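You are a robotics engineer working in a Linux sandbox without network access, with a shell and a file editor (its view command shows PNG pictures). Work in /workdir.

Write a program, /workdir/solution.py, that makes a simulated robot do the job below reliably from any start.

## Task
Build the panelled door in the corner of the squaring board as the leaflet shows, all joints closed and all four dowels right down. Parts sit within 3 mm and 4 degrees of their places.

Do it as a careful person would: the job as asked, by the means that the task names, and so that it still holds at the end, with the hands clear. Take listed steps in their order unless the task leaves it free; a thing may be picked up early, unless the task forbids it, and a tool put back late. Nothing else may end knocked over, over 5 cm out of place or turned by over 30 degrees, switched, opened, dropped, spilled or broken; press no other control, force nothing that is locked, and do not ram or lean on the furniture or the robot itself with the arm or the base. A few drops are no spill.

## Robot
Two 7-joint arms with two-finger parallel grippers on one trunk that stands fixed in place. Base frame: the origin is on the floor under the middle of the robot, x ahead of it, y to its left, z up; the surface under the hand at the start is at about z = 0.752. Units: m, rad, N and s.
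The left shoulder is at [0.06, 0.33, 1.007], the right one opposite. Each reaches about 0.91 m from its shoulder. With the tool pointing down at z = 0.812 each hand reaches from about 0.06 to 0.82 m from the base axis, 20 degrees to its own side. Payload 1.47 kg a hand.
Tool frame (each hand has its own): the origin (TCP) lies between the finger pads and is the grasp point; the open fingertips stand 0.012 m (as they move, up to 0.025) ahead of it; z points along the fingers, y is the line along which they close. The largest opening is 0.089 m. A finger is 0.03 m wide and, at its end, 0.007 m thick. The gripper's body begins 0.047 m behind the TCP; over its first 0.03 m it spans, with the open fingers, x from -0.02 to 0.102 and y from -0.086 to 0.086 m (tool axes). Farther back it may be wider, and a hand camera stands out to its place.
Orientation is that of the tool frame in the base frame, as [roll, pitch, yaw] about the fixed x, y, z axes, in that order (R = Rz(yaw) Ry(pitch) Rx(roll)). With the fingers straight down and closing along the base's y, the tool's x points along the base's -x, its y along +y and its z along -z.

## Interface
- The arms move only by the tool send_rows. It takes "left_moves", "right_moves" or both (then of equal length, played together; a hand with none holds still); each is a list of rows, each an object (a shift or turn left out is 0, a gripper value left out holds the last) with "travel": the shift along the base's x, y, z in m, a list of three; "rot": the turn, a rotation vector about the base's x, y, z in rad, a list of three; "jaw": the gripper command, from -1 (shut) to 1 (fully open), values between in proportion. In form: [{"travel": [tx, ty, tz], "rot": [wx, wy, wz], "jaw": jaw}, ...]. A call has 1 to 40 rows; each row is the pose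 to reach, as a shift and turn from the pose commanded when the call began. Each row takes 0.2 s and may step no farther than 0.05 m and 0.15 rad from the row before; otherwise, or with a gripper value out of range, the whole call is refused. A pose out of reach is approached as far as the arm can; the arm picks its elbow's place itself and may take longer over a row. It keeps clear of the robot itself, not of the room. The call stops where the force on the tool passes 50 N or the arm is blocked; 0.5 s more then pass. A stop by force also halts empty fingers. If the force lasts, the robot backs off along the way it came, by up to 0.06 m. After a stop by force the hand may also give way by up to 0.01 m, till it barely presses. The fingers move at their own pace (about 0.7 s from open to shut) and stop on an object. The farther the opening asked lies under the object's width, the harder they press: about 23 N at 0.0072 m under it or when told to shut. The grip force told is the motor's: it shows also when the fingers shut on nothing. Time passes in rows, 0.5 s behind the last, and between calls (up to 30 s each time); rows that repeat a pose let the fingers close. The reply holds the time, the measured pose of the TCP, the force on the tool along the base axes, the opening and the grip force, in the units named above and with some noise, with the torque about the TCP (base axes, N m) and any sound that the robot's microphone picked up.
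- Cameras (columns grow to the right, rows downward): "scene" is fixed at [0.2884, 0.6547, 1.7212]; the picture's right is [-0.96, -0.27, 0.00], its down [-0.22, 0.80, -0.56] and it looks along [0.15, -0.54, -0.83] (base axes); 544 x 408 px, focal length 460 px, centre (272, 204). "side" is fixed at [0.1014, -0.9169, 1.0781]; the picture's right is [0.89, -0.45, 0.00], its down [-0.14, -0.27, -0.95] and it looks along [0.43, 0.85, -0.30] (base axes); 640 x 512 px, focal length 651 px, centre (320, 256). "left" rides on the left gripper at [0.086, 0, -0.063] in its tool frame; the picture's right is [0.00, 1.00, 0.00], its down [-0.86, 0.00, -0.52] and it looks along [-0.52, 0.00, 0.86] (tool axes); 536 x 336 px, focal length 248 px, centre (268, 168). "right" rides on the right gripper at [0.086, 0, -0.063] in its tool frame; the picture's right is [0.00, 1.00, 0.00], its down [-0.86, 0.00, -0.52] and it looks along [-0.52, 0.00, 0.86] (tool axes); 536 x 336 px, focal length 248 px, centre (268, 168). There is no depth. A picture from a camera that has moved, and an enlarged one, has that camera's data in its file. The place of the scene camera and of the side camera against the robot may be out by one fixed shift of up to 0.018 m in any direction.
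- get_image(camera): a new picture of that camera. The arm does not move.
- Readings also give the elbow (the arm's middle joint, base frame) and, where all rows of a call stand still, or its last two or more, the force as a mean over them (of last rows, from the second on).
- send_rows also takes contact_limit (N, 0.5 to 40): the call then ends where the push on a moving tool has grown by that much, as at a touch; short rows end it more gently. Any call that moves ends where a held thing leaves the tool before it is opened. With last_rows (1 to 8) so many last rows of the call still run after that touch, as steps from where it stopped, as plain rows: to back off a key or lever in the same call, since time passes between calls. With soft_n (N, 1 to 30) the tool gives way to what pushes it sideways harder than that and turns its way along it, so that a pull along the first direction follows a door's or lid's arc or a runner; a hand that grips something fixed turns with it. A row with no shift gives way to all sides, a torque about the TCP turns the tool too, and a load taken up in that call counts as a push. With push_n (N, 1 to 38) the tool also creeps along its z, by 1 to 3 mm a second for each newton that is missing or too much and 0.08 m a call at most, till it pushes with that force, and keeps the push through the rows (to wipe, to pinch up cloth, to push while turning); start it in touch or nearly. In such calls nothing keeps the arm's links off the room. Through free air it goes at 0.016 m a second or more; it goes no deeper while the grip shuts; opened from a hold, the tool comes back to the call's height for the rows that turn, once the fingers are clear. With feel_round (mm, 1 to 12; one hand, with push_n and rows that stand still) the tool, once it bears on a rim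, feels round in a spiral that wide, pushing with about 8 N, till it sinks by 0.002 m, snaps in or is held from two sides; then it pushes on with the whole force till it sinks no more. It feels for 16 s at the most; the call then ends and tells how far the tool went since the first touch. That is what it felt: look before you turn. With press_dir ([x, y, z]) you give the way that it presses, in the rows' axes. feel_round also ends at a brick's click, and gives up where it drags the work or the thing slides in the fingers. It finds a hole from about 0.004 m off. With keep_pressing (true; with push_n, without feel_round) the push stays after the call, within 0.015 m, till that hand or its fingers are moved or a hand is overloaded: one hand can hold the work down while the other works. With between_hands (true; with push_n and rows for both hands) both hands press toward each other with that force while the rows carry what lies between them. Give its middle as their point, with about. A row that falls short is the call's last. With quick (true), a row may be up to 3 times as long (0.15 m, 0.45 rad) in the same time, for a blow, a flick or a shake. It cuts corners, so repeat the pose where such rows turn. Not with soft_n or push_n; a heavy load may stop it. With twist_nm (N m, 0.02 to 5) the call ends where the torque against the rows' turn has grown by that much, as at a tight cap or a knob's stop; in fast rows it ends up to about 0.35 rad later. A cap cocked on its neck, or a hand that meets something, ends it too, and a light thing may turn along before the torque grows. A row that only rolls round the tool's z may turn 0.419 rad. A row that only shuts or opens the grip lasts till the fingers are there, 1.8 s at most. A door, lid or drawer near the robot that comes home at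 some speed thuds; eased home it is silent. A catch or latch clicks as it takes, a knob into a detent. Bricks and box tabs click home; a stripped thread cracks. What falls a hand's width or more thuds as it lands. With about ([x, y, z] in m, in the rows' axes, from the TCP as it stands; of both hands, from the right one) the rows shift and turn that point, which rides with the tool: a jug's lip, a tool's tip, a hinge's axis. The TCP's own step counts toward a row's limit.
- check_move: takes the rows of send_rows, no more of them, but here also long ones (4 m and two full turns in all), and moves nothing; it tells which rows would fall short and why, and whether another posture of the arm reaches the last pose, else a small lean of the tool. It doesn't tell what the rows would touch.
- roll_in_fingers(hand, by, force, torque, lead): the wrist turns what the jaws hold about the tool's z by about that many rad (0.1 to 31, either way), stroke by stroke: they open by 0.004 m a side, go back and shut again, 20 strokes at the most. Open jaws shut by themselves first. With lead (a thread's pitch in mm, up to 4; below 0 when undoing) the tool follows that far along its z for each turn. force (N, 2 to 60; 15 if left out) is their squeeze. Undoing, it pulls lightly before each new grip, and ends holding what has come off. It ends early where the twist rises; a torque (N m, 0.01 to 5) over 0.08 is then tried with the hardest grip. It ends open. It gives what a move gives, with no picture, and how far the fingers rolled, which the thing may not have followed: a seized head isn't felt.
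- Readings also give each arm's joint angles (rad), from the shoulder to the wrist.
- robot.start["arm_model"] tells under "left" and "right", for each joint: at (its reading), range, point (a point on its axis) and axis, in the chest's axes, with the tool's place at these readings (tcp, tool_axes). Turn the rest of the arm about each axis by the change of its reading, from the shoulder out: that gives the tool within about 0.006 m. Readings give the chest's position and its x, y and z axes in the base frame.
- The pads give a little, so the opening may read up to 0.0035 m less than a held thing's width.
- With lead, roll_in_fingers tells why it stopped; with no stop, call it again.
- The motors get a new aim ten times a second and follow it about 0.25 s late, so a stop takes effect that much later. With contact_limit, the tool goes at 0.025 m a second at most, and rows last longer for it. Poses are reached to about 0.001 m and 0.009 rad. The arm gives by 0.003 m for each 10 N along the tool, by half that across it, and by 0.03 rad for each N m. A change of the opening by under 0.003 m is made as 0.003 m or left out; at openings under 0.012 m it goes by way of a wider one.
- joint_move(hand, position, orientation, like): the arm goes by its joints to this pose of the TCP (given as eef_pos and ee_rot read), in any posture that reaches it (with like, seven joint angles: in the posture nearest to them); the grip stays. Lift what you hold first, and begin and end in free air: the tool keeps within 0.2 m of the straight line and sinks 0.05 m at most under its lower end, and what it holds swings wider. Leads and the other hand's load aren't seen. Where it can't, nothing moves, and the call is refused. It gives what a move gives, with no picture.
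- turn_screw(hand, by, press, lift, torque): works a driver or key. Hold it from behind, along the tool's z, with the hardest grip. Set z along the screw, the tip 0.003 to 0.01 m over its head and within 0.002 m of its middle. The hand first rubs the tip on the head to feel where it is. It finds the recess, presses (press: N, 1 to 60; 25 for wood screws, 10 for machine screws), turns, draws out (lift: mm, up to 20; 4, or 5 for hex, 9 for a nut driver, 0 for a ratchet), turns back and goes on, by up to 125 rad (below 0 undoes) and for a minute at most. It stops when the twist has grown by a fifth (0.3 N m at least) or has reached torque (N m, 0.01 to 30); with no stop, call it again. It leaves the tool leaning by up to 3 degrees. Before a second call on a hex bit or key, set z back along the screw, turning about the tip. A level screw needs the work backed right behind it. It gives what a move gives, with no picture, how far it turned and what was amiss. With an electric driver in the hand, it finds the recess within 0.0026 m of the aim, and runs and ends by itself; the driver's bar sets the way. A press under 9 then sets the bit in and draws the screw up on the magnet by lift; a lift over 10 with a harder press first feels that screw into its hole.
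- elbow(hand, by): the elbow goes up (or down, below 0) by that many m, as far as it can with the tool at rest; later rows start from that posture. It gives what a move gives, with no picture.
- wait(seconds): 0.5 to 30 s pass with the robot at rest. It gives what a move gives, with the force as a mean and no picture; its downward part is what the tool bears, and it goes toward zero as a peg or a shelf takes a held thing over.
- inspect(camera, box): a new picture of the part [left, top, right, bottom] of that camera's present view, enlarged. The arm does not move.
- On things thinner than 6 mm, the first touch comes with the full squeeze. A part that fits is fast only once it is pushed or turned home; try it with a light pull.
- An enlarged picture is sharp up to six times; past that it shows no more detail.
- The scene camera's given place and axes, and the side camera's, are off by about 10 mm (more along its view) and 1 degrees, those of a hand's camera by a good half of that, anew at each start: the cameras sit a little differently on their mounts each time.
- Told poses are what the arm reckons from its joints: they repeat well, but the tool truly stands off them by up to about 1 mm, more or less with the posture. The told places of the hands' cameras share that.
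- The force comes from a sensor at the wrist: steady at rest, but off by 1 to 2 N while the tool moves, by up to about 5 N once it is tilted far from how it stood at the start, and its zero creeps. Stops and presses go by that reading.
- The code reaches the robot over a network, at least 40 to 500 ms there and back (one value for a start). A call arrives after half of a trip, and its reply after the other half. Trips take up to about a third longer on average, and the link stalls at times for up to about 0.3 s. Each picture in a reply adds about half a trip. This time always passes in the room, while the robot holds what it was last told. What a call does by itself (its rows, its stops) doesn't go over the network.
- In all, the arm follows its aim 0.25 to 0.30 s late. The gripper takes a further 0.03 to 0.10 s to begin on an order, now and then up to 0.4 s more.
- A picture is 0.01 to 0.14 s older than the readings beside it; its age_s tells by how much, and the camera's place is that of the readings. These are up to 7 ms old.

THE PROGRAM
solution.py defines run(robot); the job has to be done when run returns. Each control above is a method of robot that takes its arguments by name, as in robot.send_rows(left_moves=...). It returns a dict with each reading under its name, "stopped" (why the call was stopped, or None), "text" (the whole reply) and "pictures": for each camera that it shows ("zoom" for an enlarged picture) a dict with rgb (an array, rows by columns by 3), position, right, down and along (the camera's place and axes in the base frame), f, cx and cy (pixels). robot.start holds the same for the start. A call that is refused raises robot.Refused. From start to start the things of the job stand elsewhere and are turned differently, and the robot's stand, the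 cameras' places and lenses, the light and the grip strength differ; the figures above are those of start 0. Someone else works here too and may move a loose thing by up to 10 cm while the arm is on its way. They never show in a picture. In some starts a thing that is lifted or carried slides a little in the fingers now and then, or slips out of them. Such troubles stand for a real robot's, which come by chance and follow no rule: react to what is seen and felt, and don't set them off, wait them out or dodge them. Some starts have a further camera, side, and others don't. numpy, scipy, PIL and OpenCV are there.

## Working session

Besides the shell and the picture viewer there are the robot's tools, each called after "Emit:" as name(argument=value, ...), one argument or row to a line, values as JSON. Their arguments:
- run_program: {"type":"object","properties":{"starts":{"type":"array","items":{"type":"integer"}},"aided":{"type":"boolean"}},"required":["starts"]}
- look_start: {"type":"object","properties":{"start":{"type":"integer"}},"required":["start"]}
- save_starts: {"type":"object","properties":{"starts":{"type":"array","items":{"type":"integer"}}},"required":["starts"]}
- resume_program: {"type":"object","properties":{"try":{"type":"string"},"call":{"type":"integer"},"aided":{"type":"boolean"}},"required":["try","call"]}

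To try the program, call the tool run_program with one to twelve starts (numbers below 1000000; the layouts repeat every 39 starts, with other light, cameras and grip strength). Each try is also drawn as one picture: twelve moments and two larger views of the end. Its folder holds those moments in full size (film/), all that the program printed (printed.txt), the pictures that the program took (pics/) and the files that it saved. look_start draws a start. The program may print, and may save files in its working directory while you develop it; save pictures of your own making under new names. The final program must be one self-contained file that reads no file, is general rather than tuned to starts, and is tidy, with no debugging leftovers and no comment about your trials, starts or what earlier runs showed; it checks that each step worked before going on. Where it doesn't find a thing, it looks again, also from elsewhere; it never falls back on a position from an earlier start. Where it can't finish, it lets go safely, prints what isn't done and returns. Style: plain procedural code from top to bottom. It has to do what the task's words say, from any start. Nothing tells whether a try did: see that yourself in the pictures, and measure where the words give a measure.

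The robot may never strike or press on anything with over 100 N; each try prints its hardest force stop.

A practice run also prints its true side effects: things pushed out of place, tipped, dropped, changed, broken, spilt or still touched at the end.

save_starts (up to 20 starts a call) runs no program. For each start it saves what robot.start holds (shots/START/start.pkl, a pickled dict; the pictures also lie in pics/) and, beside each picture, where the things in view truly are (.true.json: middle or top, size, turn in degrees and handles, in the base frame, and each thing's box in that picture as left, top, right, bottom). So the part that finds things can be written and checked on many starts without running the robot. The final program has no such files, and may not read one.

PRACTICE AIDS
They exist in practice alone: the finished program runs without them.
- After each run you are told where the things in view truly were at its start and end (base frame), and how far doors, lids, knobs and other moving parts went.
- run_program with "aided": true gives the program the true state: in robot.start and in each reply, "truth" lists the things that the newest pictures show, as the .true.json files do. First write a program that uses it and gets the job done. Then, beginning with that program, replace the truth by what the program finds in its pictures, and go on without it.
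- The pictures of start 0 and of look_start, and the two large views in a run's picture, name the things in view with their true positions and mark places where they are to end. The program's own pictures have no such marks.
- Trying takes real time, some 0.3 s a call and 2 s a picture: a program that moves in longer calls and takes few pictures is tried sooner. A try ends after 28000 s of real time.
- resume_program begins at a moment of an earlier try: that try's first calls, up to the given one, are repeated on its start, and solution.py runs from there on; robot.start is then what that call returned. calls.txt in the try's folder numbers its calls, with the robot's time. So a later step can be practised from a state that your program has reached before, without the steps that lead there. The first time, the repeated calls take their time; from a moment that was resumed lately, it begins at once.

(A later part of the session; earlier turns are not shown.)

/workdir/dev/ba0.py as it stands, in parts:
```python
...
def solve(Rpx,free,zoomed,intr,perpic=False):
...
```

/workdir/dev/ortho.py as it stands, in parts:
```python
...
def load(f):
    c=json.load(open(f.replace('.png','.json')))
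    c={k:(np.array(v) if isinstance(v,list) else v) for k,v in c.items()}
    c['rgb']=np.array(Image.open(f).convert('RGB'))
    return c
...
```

View /workdir/pics/m0.png

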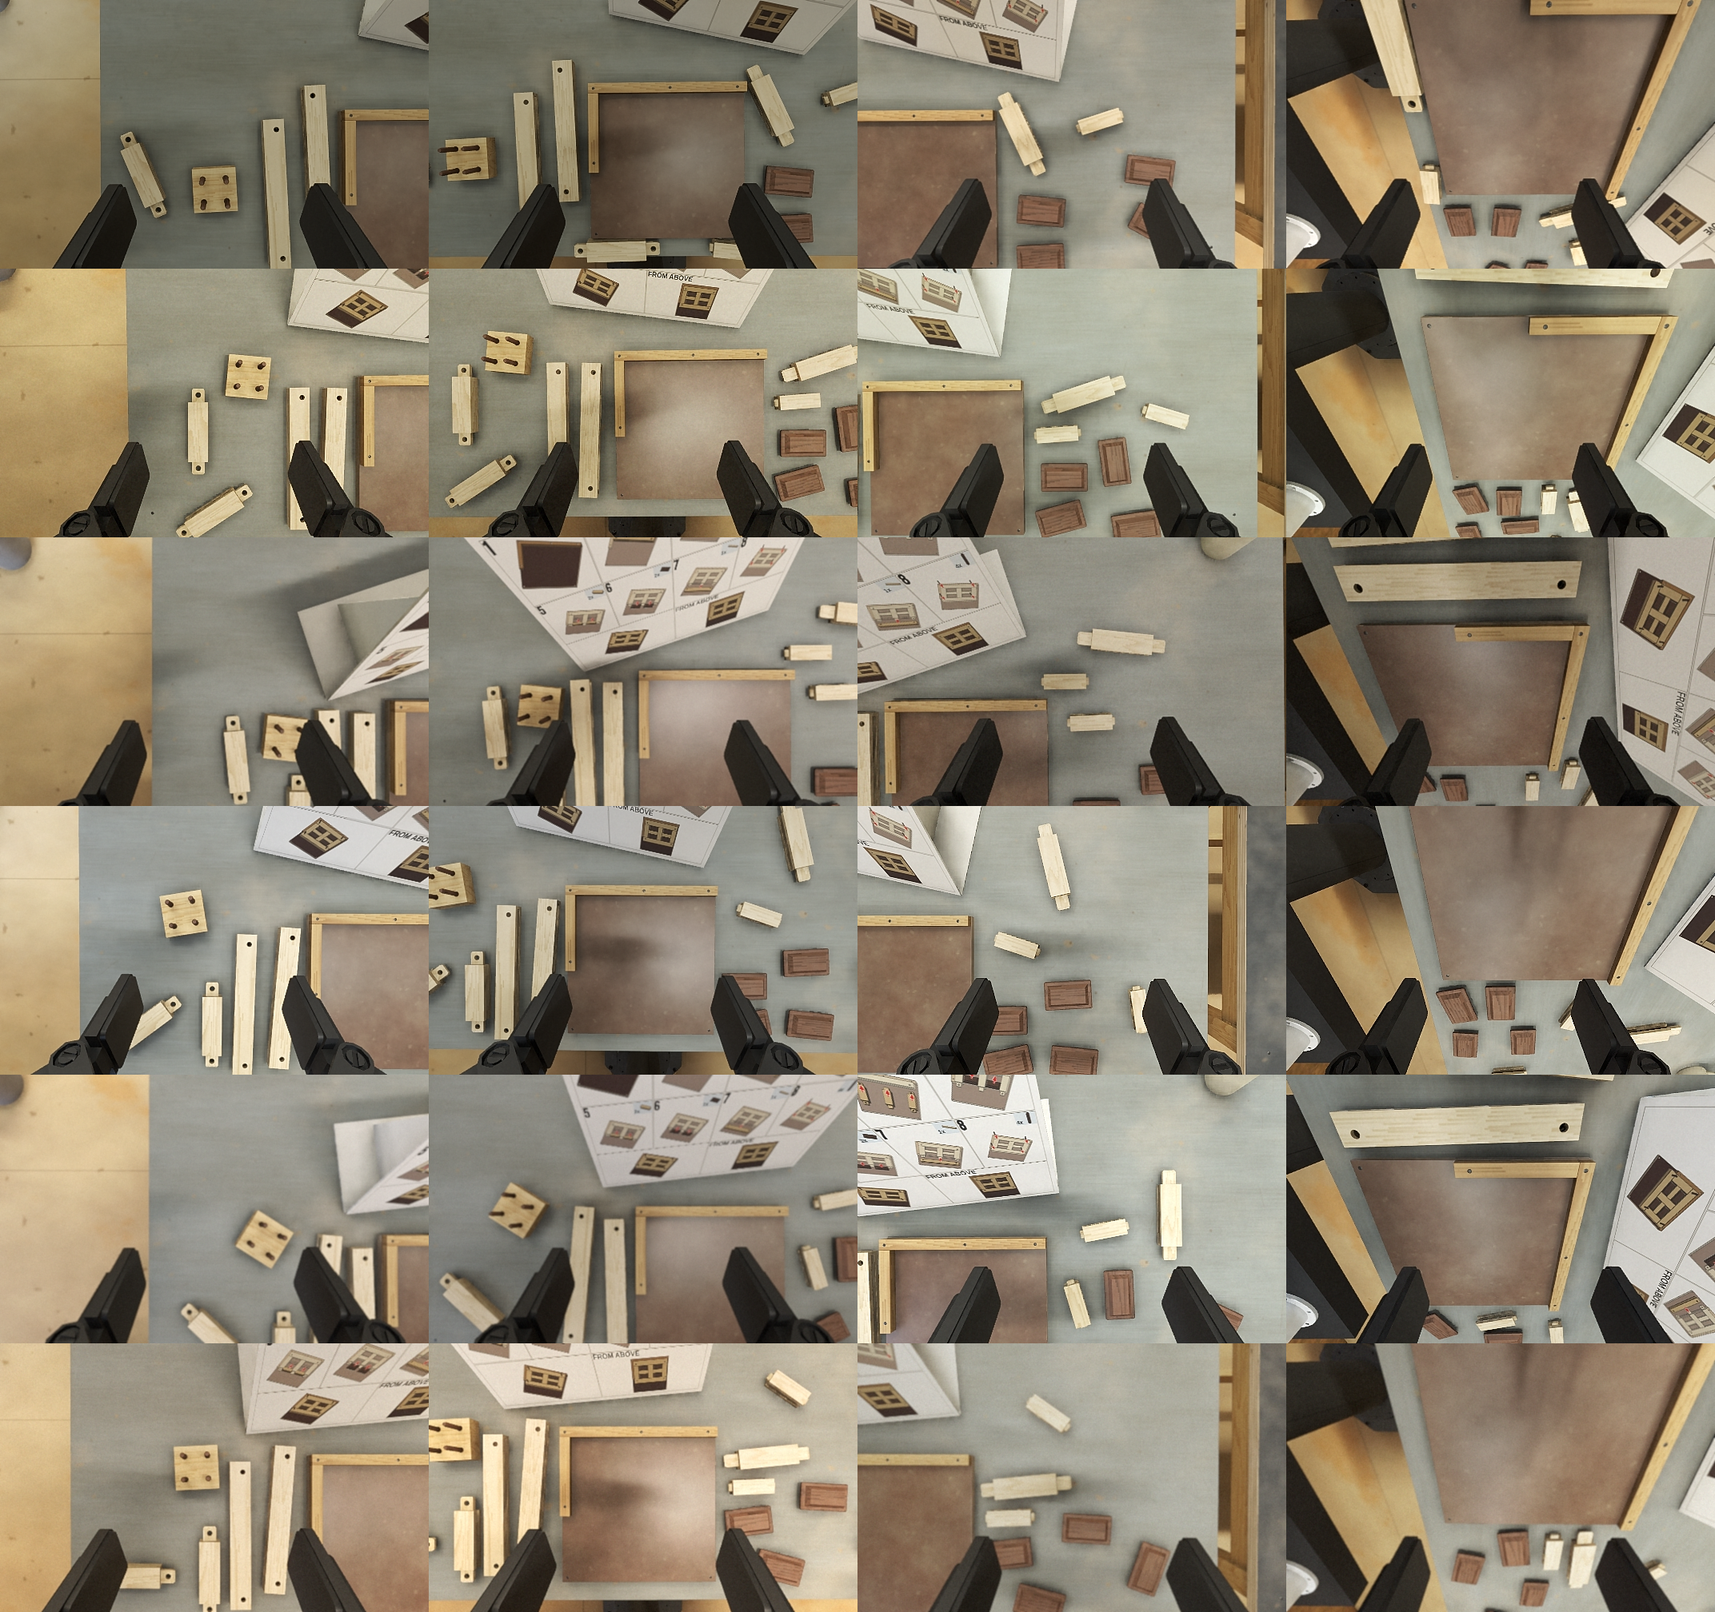

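```bash
mkdir -p /workdir/src; cd /workdir; cat > src/p1_geometry.py <<'E'
"""Build the panelled door in the corner of the squaring board.

Poses are 4 x 4 matrices in the base frame (m, rad). A hand's frame lies at its TCP, with z up along the
hand and x toward its camera. A part's frame lies in the middle of its underside, with x along it and the
groove of a stile or end rail toward -y. The board's frame lies in the corner between its fences, with
x ("u") toward the robot and y ("v") to the right.
"""
import itertools

import cv2
import numpy as np
from scipy.ndimage import gaussian_filter1d
from scipy.spatial.transform import Rotation

PI = np.pi
SIDES = {"left": 1, "right": -1}
BOARD_TOP = 0.752
TABLE_TOP = BOARD_TOP - 0.012
FULL_OPENING = 0.0887
COUNTS = {"stile": 2, "end rail": 2, "lock rail": 1, "holder": 1, "muntin": 2, "panel": 4}

state = {}


# ---------------------------------------------------------------- geometry

def turn(vector):
    return cv2.Rodrigues(np.asarray(vector, float))[0]


def turn_vector(matrix):
    return Rotation.from_matrix(matrix[:3, :3]).as_rotvec()


def frame(x=0.0, y=0.0, z=0.0, yaw=0.0, pitch=0.0, roll=0.0):
    """A pose; a positive pitch raises its x axis."""
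    pose = np.eye(4)
    pose[:3, :3] = turn((0, 0, yaw)) @ turn((0, -pitch, 0)) @ turn((roll, 0, 0))
    pose[:3, 3] = x, y, z
    return pose


def raised(pose, height):
    return frame(z=height) @ pose


def nudged(pose, change):
    """The pose after a shift and a turn (six numbers) in its own axes."""
    step = frame(*change[:3])
    step[:3, :3] = turn(change[3:])
    return pose @ step


def carried(pose, points):
    return np.asarray(points) @ pose[:3, :3].T + pose[:3, 3]


def relative(base, pose):
    return np.linalg.inv(base) @ pose


def heading(pose):
    return np.arctan2(pose[1, 0], pose[0, 0])


def wrapped(angle, period=2 * PI):
    return (angle + period / 2) % period - period / 2


def distance(one, other):
    return np.linalg.norm(one[:3, 3] - other[:3, 3])


def box(x0, x1, y0, y1, z0, z1, within=np.eye(4)):
    """A box as the pose of its middle and its half sizes."""
    return within @ frame((x0 + x1) / 2, (y0 + y1) / 2, (z0 + z1) / 2), np.abs([x1 - x0, y1 - y0, z1 - z0]) / 2


def slab(length, width, z0, z1):
    return box(-length / 2, length / 2, -width / 2, width / 2, z0, z1)


def placed(pose, boxes):
    return [(pose @ middle, half) for middle, half in boxes]


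def corners(middle, half):
    return carried(middle, np.array(list(itertools.product((-1, 1), repeat=3))) * half)


def clearance(these, those):
    """The smallest gap between two sets of boxes, negative where they overlap."""
    if not these or not those:
        return 1.0
    (one, half_one), (other, half_other) = (map(np.array, zip(*boxes)) for boxes in (these, those))
    apart = np.linalg.norm(one[:, None, :3, 3] - other[:, :3, 3], axis=2)
    apart -= np.linalg.norm(half_one, axis=1)[:, None] + np.linalg.norm(half_other, axis=1)
    i, j = np.nonzero(apart <= max(apart.min(), 0.03))
    a, b = one[i, :3, :3].transpose(0, 2, 1), other[j, :3, :3].transpose(0, 2, 1)
    axes = np.concatenate([a, b, np.cross(a[:, :, None], b[:, None]).reshape(-1, 9, 3)], axis=1)
    gaps = np.abs(np.einsum("nak,nk->na", axes, one[i, :3, 3] - other[j, :3, 3]))
    for own, half in ((a, half_one[i]), (b, half_other[j])):
        gaps -= np.einsum("nab,nb->na", np.abs(axes @ own.transpose(0, 2, 1)), half)
    length = np.linalg.norm(axes, axis=2)
    return np.where(length > 0.05, gaps / np.maximum(length, 0.05), -1).max(axis=1).min()


def fingertip(opening):
    """How far the fingertips stand out beyond the TCP."""
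    return np.sqrt(0.055 ** 2 - (opening / 2 - 0.009) ** 2) - 0.0298


def finger_boxes(opening):
    end, inner = -fingertip(opening), opening / 2
    return [part for s in (1, -1) for part in (
        box(-0.015, 0.015, s * inner, s * (inner + 0.0065), end, end + 0.04),
        box(-0.009, 0.009, s * inner, s * (inner + 0.0125), end + 0.008, end + 0.04),
        box(-0.02, 0.02, s * inner, s * (inner + 0.025), end + 0.04, end + 0.055))]


def palm_boxes(opening):
    return [box(-0.02, 0.02, -opening / 2 - 0.042, opening / 2 + 0.042, 0.055 - fingertip(opening), 0.08),
            box(-0.06, 0.05, -0.055, 0.055, 0.047, 0.3), box(0.05, 0.115, -0.025, 0.025, 0.047, 0.11)]


# ---------------------------------------------------------------- shapes of the things

BRIGHT, RED, ANY = range(3)
SIDE, END, HOLE = range(3)


def line(start, end, contrast=BRIGHT, outward=None, group=None):
    """Short pieces of an edge: middle, half run, outward normal, contrast and group. Outside is to the right."""
    start, end = np.array(start), np.array(end)
    run, length = end - start, np.linalg.norm(end - start)
    count = int(np.clip(length / 0.005, 1, 24))
    outward = np.cross(run / length, (0, 0, 1)) if outward is None else outward
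    group = (END if abs(outward[0]) > 0.7 else SIDE) if group is None else group
    return [[*(start + run * (i + 0.5) / count), *(run / length * min(length / 2, 0.002)), *outward, contrast, group]
            for i in range(count)]


def rectangle(length, width, z, contrast=BRIGHT, inset=0.002):
    x, y = length / 2, width / 2
    return [piece for s in (1, -1) for piece in
            line((s * (x - inset), s * y, z), (s * (inset - x), s * y, z), contrast)
            + line((s * x, s * (inset - y), z), (s * x, s * (y - inset), z), contrast)]


def hole(x, y, z, radius):
    pieces = []
    for angle in np.arange(8) * PI / 4:
        ray, along = np.array([np.cos(angle), np.sin(angle), 0]), np.array([np.sin(angle), -np.cos(angle), 0])
        rim = np.array([x, y, z]) + radius * ray
        pieces += line(rim - 0.001 * along, rim + 0.001 * along, group=HOLE)
    return pieces


def tenoned(body, width, length, tongue):
    """The edges of a rail or muntin."""
    pieces = []
    for s in (1, -1):
        x, y, tip, side = s * body / 2, s * width / 2, s * length / 2, s * tongue / 2
        pieces += line((x - s * 0.002, y, 0.02), (s * 0.002 - x, y, 0.02))
        pieces += line((x, s * 0.002 - y, 0.02), (x, -side - s * 0.001, 0.02))
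        pieces += line((x, side + s * 0.001, 0.02), (x, y - s * 0.002, 0.02))
        pieces += line((tip, s * 0.003 - side, 0.013), (tip, side - s * 0.003, 0.013))
        if length - body > 0.03:
            pieces += line((x + s * 0.004, -side, 0.013), (tip - s * 0.004, -side, 0.013))
            pieces += line((tip - s * 0.004, side, 0.013), (x + s * 0.004, side, 0.013))
    return pieces


def board_edges():
    fence = [(-0.02, -0.02), (0.161, -0.02), (0.161, 0), (0, 0), (0, 0.3), (-0.02, 0.3), (-0.02, -0.02)]
    plate = [(0.175, -0.02), (0.301, -0.02), (0.301, 0.3), (0.015, 0.3)]
    pieces = []
    for points, z, contrast in ((fence, 0.012, BRIGHT), (plate, 0.0, RED)):
        for start, end in zip(points, points[1:]):
            start, end = np.array([*start, z]), np.array([*end, z])
            inset = 0.003 * (end - start) / np.linalg.norm(end - start)
            pieces += line(start + inset, end - inset, contrast)
    return pieces


LEAN = 0.47
RAIL_EDGES = tenoned(0.1218, 0.04, 0.1778, 0.026)
RAIL_BOXES = [slab(0.122, 0.04, 0, 0.02), slab(0.178, 0.026, 0.007, 0.013)]
EDGES = {kind: np.array(pieces) for kind, pieces in {
    "stile": rectangle(0.29, 0.04, 0.02) + hole(0.125, -0.005, 0.02, 0.0052) + hole(-0.125, -0.005, 0.02, 0.0052),
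    "end rail": RAIL_EDGES + hole(0.076, 0, 0.013, 0.0055) + hole(-0.076, 0, 0.013, 0.0055),
    "lock rail": RAIL_EDGES,
    "muntin": tenoned(0.0844, 0.03, 0.0968, 0.016),
    "panel": rectangle(0.0968, 0.058, 0.0125, RED, 0.004) + rectangle(0.0826, 0.0434, 0.0125, ANY)
    + rectangle(0.0702, 0.0312, 0.02, ANY),
    "holder": rectangle(0.084, 0.084, 0.024),
    "board": board_edges(),
    "leaflet": line((0, 0.208, 0.002), (0, -0.208, 0.002)) + [
        piece for s in (1, -1) for piece in
        line((0.005, s * 0.21, 0.01), (0.08 * np.sin(LEAN), s * 0.21, 0.08 * np.cos(LEAN)), outward=(0, s, 0))],
}.items()}
BOXES = {
    "stile": [slab(0.29, 0.04, 0, 0.02)],
    "end rail": RAIL_BOXES,
    "lock rail": RAIL_BOXES,
    "muntin": [slab(0.0844, 0.03, 0, 0.02), slab(0.0968, 0.016, 0.007, 0.013)],
    "panel": [slab(0.0968, 0.058, 0.0075, 0.0125), slab(0.0702, 0.0312, 0, 0.02)],
    "holder": [slab(0.084, 0.084, 0, 0.024)],
    "dowel": [slab(0.01, 0.01, 0, 0.05)],
    "board": [box(-0.02, 0.301, -0.02, 0.3, -0.012, 0), box(-0.02, 0, -0.02, 0.3, 0, 0.012),
              box(0, 0.161, -0.02, 0, 0, 0.012)],
    "leaflet": [box(0, 0.08, -0.21, 0.21, 0, 0.3, frame(pitch=-LEAN)), box(0.1, 0.193, -0.21, 0.21, 0, 0.15)],
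}


def boxes_of(things):
    return [item for thing in things for item in placed(thing["pose"], BOXES[thing["kind"]])]


def others(*left_out):
    return [thing for thing in state["things"] if all(thing is not one for one in left_out)]


def all_of(*kinds):
    return [thing for thing in state["things"] if thing["kind"] in kinds]

E
cat > src/p2_vision.py <<'E'

# ---------------------------------------------------------------- seeing

FLAT, FREE = [0, 1, 5], [0, 1, 2, 3, 4, 5]


def eye_of(picture):
    return picture["told"] @ state["mount"][picture["hand"]]


def project(picture, points):
    seen = carried(np.linalg.inv(eye_of(picture)), points)
    return picture["f"] * seen[..., :2] / np.maximum(seen[..., 2:], 0.005) + picture["centre"]


def sample(image, pixels):
    flat = pixels.reshape(-1, pixels.shape[-2], 2).astype(np.float32)
    return cv2.remap(image, flat, None, cv2.INTER_LINEAR).reshape(pixels.shape[:-1] + image.shape[2:])


def mask_fingers(picture, margin):
    """Note which pixels are clear of the fingers and of the picture's border."""
    clear = np.zeros(picture["rgb"].shape[:2], np.uint8)
    clear[3:-3, 3:-3] = 1
    for middle, half in placed(picture["hand pose"], finger_boxes(picture["opening"])):
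        hull = cv2.convexHull(project(picture, corners(middle, half + margin)).astype(np.int32))
        cv2.fillConvexPoly(clear, hull, 0)
    picture["clear"] = clear


def in_view(picture, points, boxes):
    """Which points the picture shows, with these boxes in the way."""
    visible = sample(picture["clear"], project(picture, points)[None])[0] > 0
    for middle, half in boxes:
        inverse = np.linalg.inv(middle)
        start = carried(inverse, points)
        run = carried(inverse, eye_of(picture)[:3, 3]) - start + 1e-9
        near, far = (-half - start) / run, (half - start) / run
        visible &= np.minimum(near, far).max(axis=1).clip(0) > np.maximum(near, far).min(axis=1).clip(None, 1)
    return visible


def find_edges(picture, thing, reach, blockers):
    """Look across each visible piece of the thing's edges for a step in the picture. Gives the pieces' points,
    the pixels that they move per metre, the step's offset in pixels (nan for none) and their groups."""
    pose, pieces, eye = thing["pose"], EDGES[thing["kind"]], eye_of(picture)[:3, 3]
    points, run, outward = carried(pose, pieces[:, :3]), pieces[:, 3:6] @ pose[:3, :3].T, pieces[:, 6:9] @ pose[:3, :3].T
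    keep = in_view(picture, points + 0.0025 * outward - 0.0003 * pose[:3, 2], blockers)
    keep &= in_view(picture, points - 0.001 * outward + 0.001 * pose[:3, 2], blockers + boxes_of([thing]))
    if not keep.any():
        return points[keep], points[keep], np.zeros(0), np.zeros(0)
    points, run, outward, pieces = points[keep], run[keep], outward[keep], pieces[keep]
    middle = project(picture, points)
    along = project(picture, points + run) - middle
    across = along[:, ::-1] * (1, -1) / np.linalg.norm(along, axis=1, keepdims=True)
    slope = np.stack([((project(picture, points + 1e-5 * axis) - middle) * across).sum(1) / 1e-5 for axis in np.eye(3)], 1)
    sign = np.sign((slope * outward).sum(1, keepdims=True))
    across, slope = across * sign, slope * sign
    span = np.clip(reach * (slope * outward).sum(1), 1.5, 20)[:, None]
    steps = np.arange(-np.ceil(span.max()) - 3, np.ceil(span.max()) + 3.1, 0.5)
    pixels = (middle[:, None, None] + np.linspace(-1, 1, 5)[:, None, None] * along[:, None, None]
              + steps[:, None] * across[:, None, None])
    colours = sample(picture["rgb"], pixels).mean(axis=1)
    change = -2 * gaussian_filter1d(colours, 1.6, axis=1, order=1)
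    change /= gaussian_filter1d(colours, 6, axis=1) + 10
    flank_shows = ((eye - points) * outward).sum(1) > 0.15 * (eye - points) @ pose[:3, 2]
    contrast = np.where((pieces[:, 9] == RED) & flank_shows, BRIGHT, pieces[:, 9])[:, None]
    strength = np.select([contrast == BRIGHT, contrast == RED], [change[..., 0], 3 * (change[..., 0] - change[..., 1])],
                         np.abs(change[..., 0]))
    before, at, after, steps = strength[:, :-2], strength[:, 1:-1], strength[:, 2:], steps[1:-1]
    merit = np.where((at >= before) & (at > after) & (at > 0.015) & (np.abs(steps) <= span + 0.5),
                     at * np.exp(-(steps / span) ** 2), 0)
    best = np.arange(len(points)), merit.argmax(axis=1)
    offset = steps[best[1]] + 0.25 * (before - after)[best] / np.minimum((before - 2 * at + after)[best], -1e-9)
    return points, slope, np.where(merit[best] > 0, offset, np.nan), pieces[:, 10]


def levers(pose, points, slope):
    """How the edges move in the picture with a small shift and turn of the pose."""
    local = slope @ pose[:3, :3]
    return np.hstack([local, np.cross(carried(np.linalg.inv(pose), points), local)])


def robust_solution(rows, offsets, slack, scale):
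    """Least squares that discounts offsets beyond the scale and holds each unknown within about its slack."""
    found = np.isfinite(offsets)
    rows, offsets, solution = rows[found], offsets[found], np.zeros(rows.shape[1])
    for widening in (3, 2, 1, 1):
        weighted = rows.T / (1 + ((offsets - rows @ solution) / (widening * scale[found])) ** 2)
        solution = np.linalg.solve(weighted @ rows + np.diag(1 / np.square(slack)), weighted @ offsets)
    return solution


def edge_evidence(pictures, thing, reach, blockers):
    return [np.concatenate(part) for part in zip(*(find_edges(p, thing, reach, blockers) for p in pictures))]


def near_boxes(thing, things):
    return boxes_of([other for other in things if other["kind"] == "leaflet"
                     or distance(other["pose"], thing["pose"]) < 0.4])


def fit(pictures, kind, pose, around, reach=0.004, freedom=FLAT):
    """Lay a thing's edges on the pictures. Gives the thing with its support: the share of its side edges, end
    edges and holes that were found where they belong (nan where hardly any are in view)."""
    thing = {"kind": kind, "pose": pose}
    blockers = near_boxes(thing, around)
    for span in (reach, reach, (reach + 0.0015) / 2, 0.0015, 0.0015):
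        points, slope, offsets, groups = edge_evidence(pictures, thing, span, blockers)
        scale = np.maximum(0.5, 0.2 * span * np.linalg.norm(slope, axis=1))
        change = np.zeros(6)
        change[freedom] = robust_solution(levers(thing["pose"], points, slope)[:, freedom], offsets,
                                          np.array([0.002, 0.002, 0.002, 0.05, 0.05, 0.03])[freedom], scale)
        thing["pose"] = nudged(thing["pose"], change)
    close = np.abs(offsets) < np.maximum(1.0, 0.0008 * np.linalg.norm(slope, axis=1))
    thing["support"] = np.array([close[groups == g].mean() if (groups == g).sum() > 3 else np.nan for g in range(3)])
    thing["seen"] = close.sum() / len(EDGES[kind])
    return thing


def calibrate(hand, pictures, things, reaches):
    """Fit the camera's place on its mount together with the poses of things that the pictures show."""
    for reach in reaches:
        rows, offsets, scales = [], [], []
        for (i, thing), picture in itertools.product(enumerate(things), pictures):
            points, slope, offset, _ = find_edges(picture, thing, reach, near_boxes(thing, others(thing)))
            row = np.zeros((len(points), 6 + 3 * len(things)))
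            row[:, :6] = -levers(eye_of(picture), points, slope)
            row[:, 6 + 3 * i:9 + 3 * i] = levers(thing["pose"], points, slope)[:, FLAT]
            rows.append(row)
            offsets.append(offset)
            scales.append(np.maximum(0.5, 0.25 * reach * np.linalg.norm(slope, axis=1)))
        slack = [0.003] * 3 + [0.005] * 3 + [0.003, 0.003, 0.03] * len(things)
        solution = robust_solution(np.vstack(rows), np.concatenate(offsets), slack, np.concatenate(scales))
        state["mount"][hand] = nudged(state["mount"][hand], solution[:6])
        for thing, (x, y, yaw) in zip(things, solution[6:].reshape(-1, 3)):
            thing["pose"] = thing["pose"] @ frame(x, y, yaw=yaw)


CELL = 0.002


def plan_view(pictures, grid, z, contrast, known):
    """The direction of the pictures' edges on a level plane, merged, each edge counting one at most."""
    total, weight = np.zeros((2,) + grid.shape[:2], np.float32), np.zeros(grid.shape[:2], np.float32)
    for picture in pictures:
        pixels = project(picture, np.dstack([grid, np.full(grid.shape[:2], z)]))
        clear = picture["clear"].copy()
        for middle, half in known:
            cv2.fillConvexPoly(clear, cv2.convexHull(project(picture, corners(middle, half)).astype(np.int32)), 0)
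        valid = cv2.erode(sample(clear, pixels), np.ones((3, 3)))
        light = np.log(sample(cv2.GaussianBlur(picture["rgb"], (0, 0), 0.8), pixels) + 10)
        plane = 3 * (light[..., 0] - light[..., 1]) if contrast == RED else light[..., 0]
        slope = np.array(np.gradient(cv2.GaussianBlur(plane, (0, 0), 1.0)))
        total -= valid * slope / (np.hypot(*slope) + 0.03)
        weight += valid
    return total / np.maximum(weight, 1)


def search(pictures, kind, z, region, known, yaws=None, count=8):
    """The poses in a region (x0, x1, y0, y1) where a kind of thing, lying at height z, best matches the pictures."""
    pieces = EDGES[kind][EDGES[kind][:, 10] != HOLE]
    radius = np.linalg.norm(pieces[:, :2], axis=1).max()
    pad = int(radius / CELL) + 2
    xs, ys = (np.arange(-pad, int((high - low) / CELL) + pad + 1) * CELL + low for low, high in (region[:2], region[2:]))
    grid = np.stack(np.meshgrid(xs, ys, indexing="ij"), axis=2)
    levels = [(0.0 if kind == "leaflet" else piece[2], piece[9] == RED) for piece in pieces]
    views = {level: plan_view(pictures, grid, z + level[0], level[1], known) for level in set(levels)}
    groups = [END] if kind == "leaflet" else [SIDE, END]
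    chosen = [np.nonzero(pieces[:, 10] == g)[0] for g in groups]
    chosen = [group[::1 + len(group) // 30] for group in chosen]
    height, width = len(xs) - 2 * pad, len(ys) - 2 * pad
    best, best_yaw = np.zeros((height, width), np.float32), np.zeros((height, width))
    for yaw in np.arange(*(yaws or (0, PI)), 0.0045 / radius):
        rotation, shares, facing = turn((0, 0, yaw))[:2, :2], [], {}
        for group in chosen:
            shares.append(np.zeros_like(best))
            for k in group:
                key = (levels[k], pieces[k, 9], *np.round(pieces[k, 6:8]))
                if key not in facing:
                    normal = rotation @ pieces[k, 6:8]
                    response = cv2.addWeighted(views[levels[k]][0], normal[0], views[levels[k]][1], normal[1], 0)
                    facing[key] = np.abs(response) if pieces[k, 9] == ANY else response
                i, j = pad + np.round(rotation @ pieces[k, :2] / CELL).astype(int)
                shares[-1] += facing[key][i:i + height, j:j + width]
            shares[-1] /= len(group)
        score = (sum(shares) + np.minimum(shares[0], shares[-1])) / (len(shares) + 1)
        best_yaw[score > best] = yaw
        best = np.maximum(best, score)
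    peaks = np.argwhere((best == cv2.dilate(best, np.ones((9, 9)))) & (best > 0.12))
    peaks = sorted(peaks, key=lambda peak: -best[tuple(peak)])[:count]
    state["scores"] = [best[i, j] for i, j in peaks]
    return [frame(xs[i + pad], ys[j + pad], z, best_yaw[i, j]) for i, j in peaks]

E
cat > dev/vt.py <<'E'
import sys,pickle,time,glob
exec(open('src/p1_geometry.py').read());exec(open('src/p2_vision.py').read())
from PIL import Image
np.set_printoptions(suppress=True,linewidth=200)
KN={'door stile':'stile','end rail':'end rail','lock rail':'lock rail','short muntin':'muntin','raised panel':'panel','peg holder':'holder','leaflet':'leaflet','walnut dowel':'dowel'}
def mk(s,opening=.0887):
    h,H,c,_=s;T=np.eye(4);T[:3,:3]=Rotation.from_matrix(np.array([c['right'],c['down'],c['along']]).T).as_matrix();T[:3,3]=c['position']
    return {'hand':h,'hand pose':H,'opening':opening,'told':T,'f':c['f'],'centre':np.array([c['cx'],c['cy']])-.5,'rgb':c['rgb'].astype('f4')}
def truth(sh):
    T={}
    for s in sh:
        for t in s[3]: T[(t['name'],tuple(t['centre']))]={'kind':KN[t['name']],'pose':frame(*t['centre'][:2],t['foot_top_z'][0],np.radians(t['yaw']+(90 if 'rail' in t['name'] else 0)))}
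    return list(T.values())
def draw(p,things,sc=2):
    im=cv2.resize((p['rgb']*(0.6+.4*p['clear'][...,None])).astype('u1'),None,fx=sc,fy=sc,interpolation=cv2.INTER_CUBIC)
    for t in things:
        if t['kind'] not in EDGES: continue
        P,sl,off,g=find_edges(p,t,.0015,near_boxes(t,[o for o in things if o is not t]))
        for u,o in zip(project(p,P),off):
            cv2.circle(im,tuple(((u+.5)*sc*16-8).astype(int)),18,(0,255,0) if abs(o)<1 else (255,0,255),-1,cv2.LINE_AA,4)
    return im
E
cat > dev/vt1.py <<'E'
exec(open('dev/vt.py').read())
out={}
for n in (1,2,3,4,5,6,7,8,9,10,11,13):
    sh=pickle.load(open(f'runs/012_start{n}/shots.pkl','rb'));TT=truth(sh)
    state.update(mount={'left':np.eye(4),'right':np.eye(4)},things=[])
    B={}
    for h in SIDES:
        ps=[mk(s) for s in sh if s[0]==h]
        for p in ps: mask_fingers(p,.008)
        t0=time.time()
        c=search([ps[2]],'board',BOARD_TOP,(.5,.9,-.15,.3),[],(PI-.2,PI+.2),3);sc=state['scores']
        b=fit([ps[2]],'board',c[0],[],.008);t1=time.time()
        state['things']=[b]
        calibrate(h,ps,[b],(.014,.014,.01,.007,.005,.003,.002,.002))
        for p in ps: mask_fingers(p,.002)
        f=fit(ps,'board',b['pose'],[]);B[h]=b['pose']
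        m=state['mount'][h]
        print(n,h,np.round(sc,2),np.round(b['pose'][:2,3],4),round(np.degrees(wrapped(heading(b['pose'])-PI)),2),np.round(f['support'],2),np.round(m[:3,3]*1e3,1),np.round(turn_vector(m)*1e3,1),round(t1-t0,1),round(time.time()-t1,1))
        E=[]
        for t in TT:
            if t['kind'] in COUNTS:
                f=fit(ps,t['kind'],t['pose'],[o for o in TT if o is not t and o['kind']!='leaflet']+[b])
                if f['seen']>.8 and np.nanmin(f['support'])>.5: E.append((f['pose']-t['pose'])[:2,3]*1e3)
        print('     parts',len(E),'mean',np.round(np.mean(E,0),1),'sd',np.round(np.std(E,0),1))
    out[n]=(dict(state['mount']),B)
pickle.dump(out,open('dev/cal.pkl','wb'))
E
python3 dev/vt1.py
```

```text
1 left [0.65 0.3  0.29] [0.7469 0.0951] -0.09 [1.  0.9 nan] [-0.6 -1.2  7.3] [ 3.9 -8.9  7.6] 0.5 0.3
     parts 10 mean [0.2 0.2] sd [0.4 0.5]
1 right [0.72 0.33 0.3 ] [0.746  0.0948] 0.01 [0.88 0.95  nan] [ 4.9 -0.6 -2.2] [-7.8 -8.9  1. ] 0.7 0.3
     parts 11 mean [-0.5 -0.8] sd [0.5 0.5]
2 left [0.42 0.3  0.27] [0.6968 0.1448] -0.08 [0.97 0.99  nan] [1.4 1.3 2.3] [-0.2  3.3 -2.5] 0.9 0.3
     parts 11 mean [-0.3  0.2] sd [0.7 0.7]
2 right [0.43 0.29 0.29] [0.6952 0.1452] -0.04 [0.97 1.    nan] [1.7 5.1 3.6] [-4.6 -4.6  4.4] 0.9 0.6
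     parts 10 mean [-1.8  0.4] sd [0.2 0.6]
3 left [0.62 0.31 0.29] [0.7463 0.0437] -0.25 [0.94 1.    nan] [ -1.7  -0.6 -11.7] [-9.2 -6.4 14.4] 1.0 0.6
     parts 10 mean [-0.9 -1.1] sd [0.9 0.4]
3 right [0.62 0.3  0.29] [0.7463 0.0452] -0.12 [0.94 1.    nan] [ -0.4  -0.3 -11.5] [-3.2 -5.3  7.2] 0.7 0.4
     parts 12 mean [-0.7 -0.1] sd [0.6 0.7]
4 left [0.44 0.31 0.29] [0.6972 0.1453] 0.05 [0.99 1.    nan] [-0.6 -2.3 -1.6] [-4.8 -2.5  3.9] 0.5 0.2
     parts 12 mean [0.6 0.3] sd [0.5 0.6]
4 right [0.36 0.27 0.26] [0.6968 0.1456] -0.0 [0.94 1.    nan] [  1.9  -0.7 -10.1] [ 0.4 -0.1 -2.6] 1.1 0.6
     parts 9 mean [0.2 0.5] sd [0.3 0.4]
5 left [0.54 0.27 0.25] [0.648  0.0952] -0.03 [0.9  0.98  nan] [-0.4 -3.2 -2.4] [-6.8 -2.4 -0.6] 0.5 0.4
     parts 9 mean [ 1.4 -0. ] sd [0.5 0.4]
5 right [0.53 0.28 0.26] [0.6462 0.0957] 0.01 [0.88 0.99  nan] [  4.4   2.3 -11.8] [-13.8  -4.5   8.6] 0.5 0.5
     parts 11 mean [-0.3  0.7] sd [0.3 0.4]
6 left [0.52 0.31 0.28] [ 0.646 -0.004] 0.04 [0.97 0.97  nan] [-3.1 -3.4 -4.3] [ 3.4 -9.1  3.1] 0.7 0.5
     parts 8 mean [-0.7  0.4] sd [0.5 0.7]
6 right [0.53 0.33 0.29] [ 0.6474 -0.0042] -0.03 [0.96 1.    nan] [-2.5 -1.7 -5.4] [ 2.4 -1.9 10. ] 0.8 0.4
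     parts 11 mean [0.5 0.2] sd [0.4 0.5]
7 left [0.46 0.29 0.28] [0.7473 0.1439] -0.04 [0.97 0.93  nan] [  0.    0.3 -11.7] [-16.2  -0.   -2.8] 0.8 0.4
     parts 11 mean [ 0.4 -1.5] sd [0.9 1.2]
7 right [0.45 0.3  0.3 ] [0.7458 0.1453] 0.13 [0.98 1.    nan] [ 0.4  1.3 -8.2] [-2.   1.8 -5. ] 0.8 0.5
     parts 10 mean [-0.4 -0.2] sd [0.4 0.5]
8 left [0.7  0.33 0.29] [0.7473 0.0465] -0.16 [0.9  0.97  nan] [-3.9  2.5 -0. ] [-4.2  8.3  8. ] 0.7 0.5
     parts 10 mean [0.2 1.3] sd [0.3 0.7]
8 right [0.63 0.32 0.27] [0.746  0.0464] -0.05 [0.9  0.97  nan] [ -0.2   6.9 -11.2] [ 1.1 -0.4  3.5] 0.6 0.5
     parts 11 mean [-0.7  1.2] sd [0.4 0.6]
9 left [0.25 0.2  0.18] [0.6474 0.1449] 0.03 [0.98 0.99  nan] [-2.5  0.8  3.2] [-6.7  2.7  9.3] 0.7 0.5
     parts 11 mean [1. 0.] sd [0.3 0.4]
9 right [0.21 0.21 0.19] [0.6467 0.1135] -0.16 [0.18 0.9   nan] [-3.1 -1.2  6.9] [-4.5 -9.2 10.8] 0.7 0.4
     parts 9 mean [-0.8  0.4] sd [0.7 0.5]
10 left [0.54 0.33 0.28] [ 0.6463 -0.0058] -0.2 [0.91 0.9   nan] [-2.7  3.4 -6.4] [11.8  6.4  1.7] 0.8 0.5
     parts 9 mean [-0.5 -0.9] sd [0.7 1.1]
10 right [0.56 0.33 0.3 ] [ 0.6475 -0.0048] -0.04 [0.97 1.    nan] [-4.4 -5.4  4.8] [-4.7 -4.4  2.5] 0.9 0.4
     parts 11 mean [ 0.8 -0.7] sd [0.4 1. ]
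11 left [0.67 0.27 0.27] [0.7469 0.0954] 0.02 [0.96 0.99  nan] [ 1.3 -7.1  6. ] [4.2 4.9 8.9] 0.5 0.3
     parts 11 mean [0.6 0.5] sd [0.4 0.8]
11 right [0.61 0.26 0.25] [0.7461 0.0963] 0.17 [0.96 0.95  nan] [ -7.2  -6.2 -11.6] [-11.8 -10.3  -5.5] 0.6 0.5
     parts 11 mean [0.2 0.9] sd [1.3 0.7]
13 left [0.47 0.32 0.31] [0.7472 0.1456] 0.03 [0.93 0.99  nan] [ 3.3 -2.4  4.5] [1.2 3.3 2.4] 0.8 0.5
     parts 11 mean [0.5 0.3] sd [0.3 0.4]
13 right [0.43 0.29 0.28] [0.7467 0.1458] 0.04 [0.74 0.99  nan] [-5.8 -5.   7.9] [ 0.6 -6.  -5.2] 0.8 0.5
     parts 11 mean [-0.2  0.8] sd [0.6 0.4]
```

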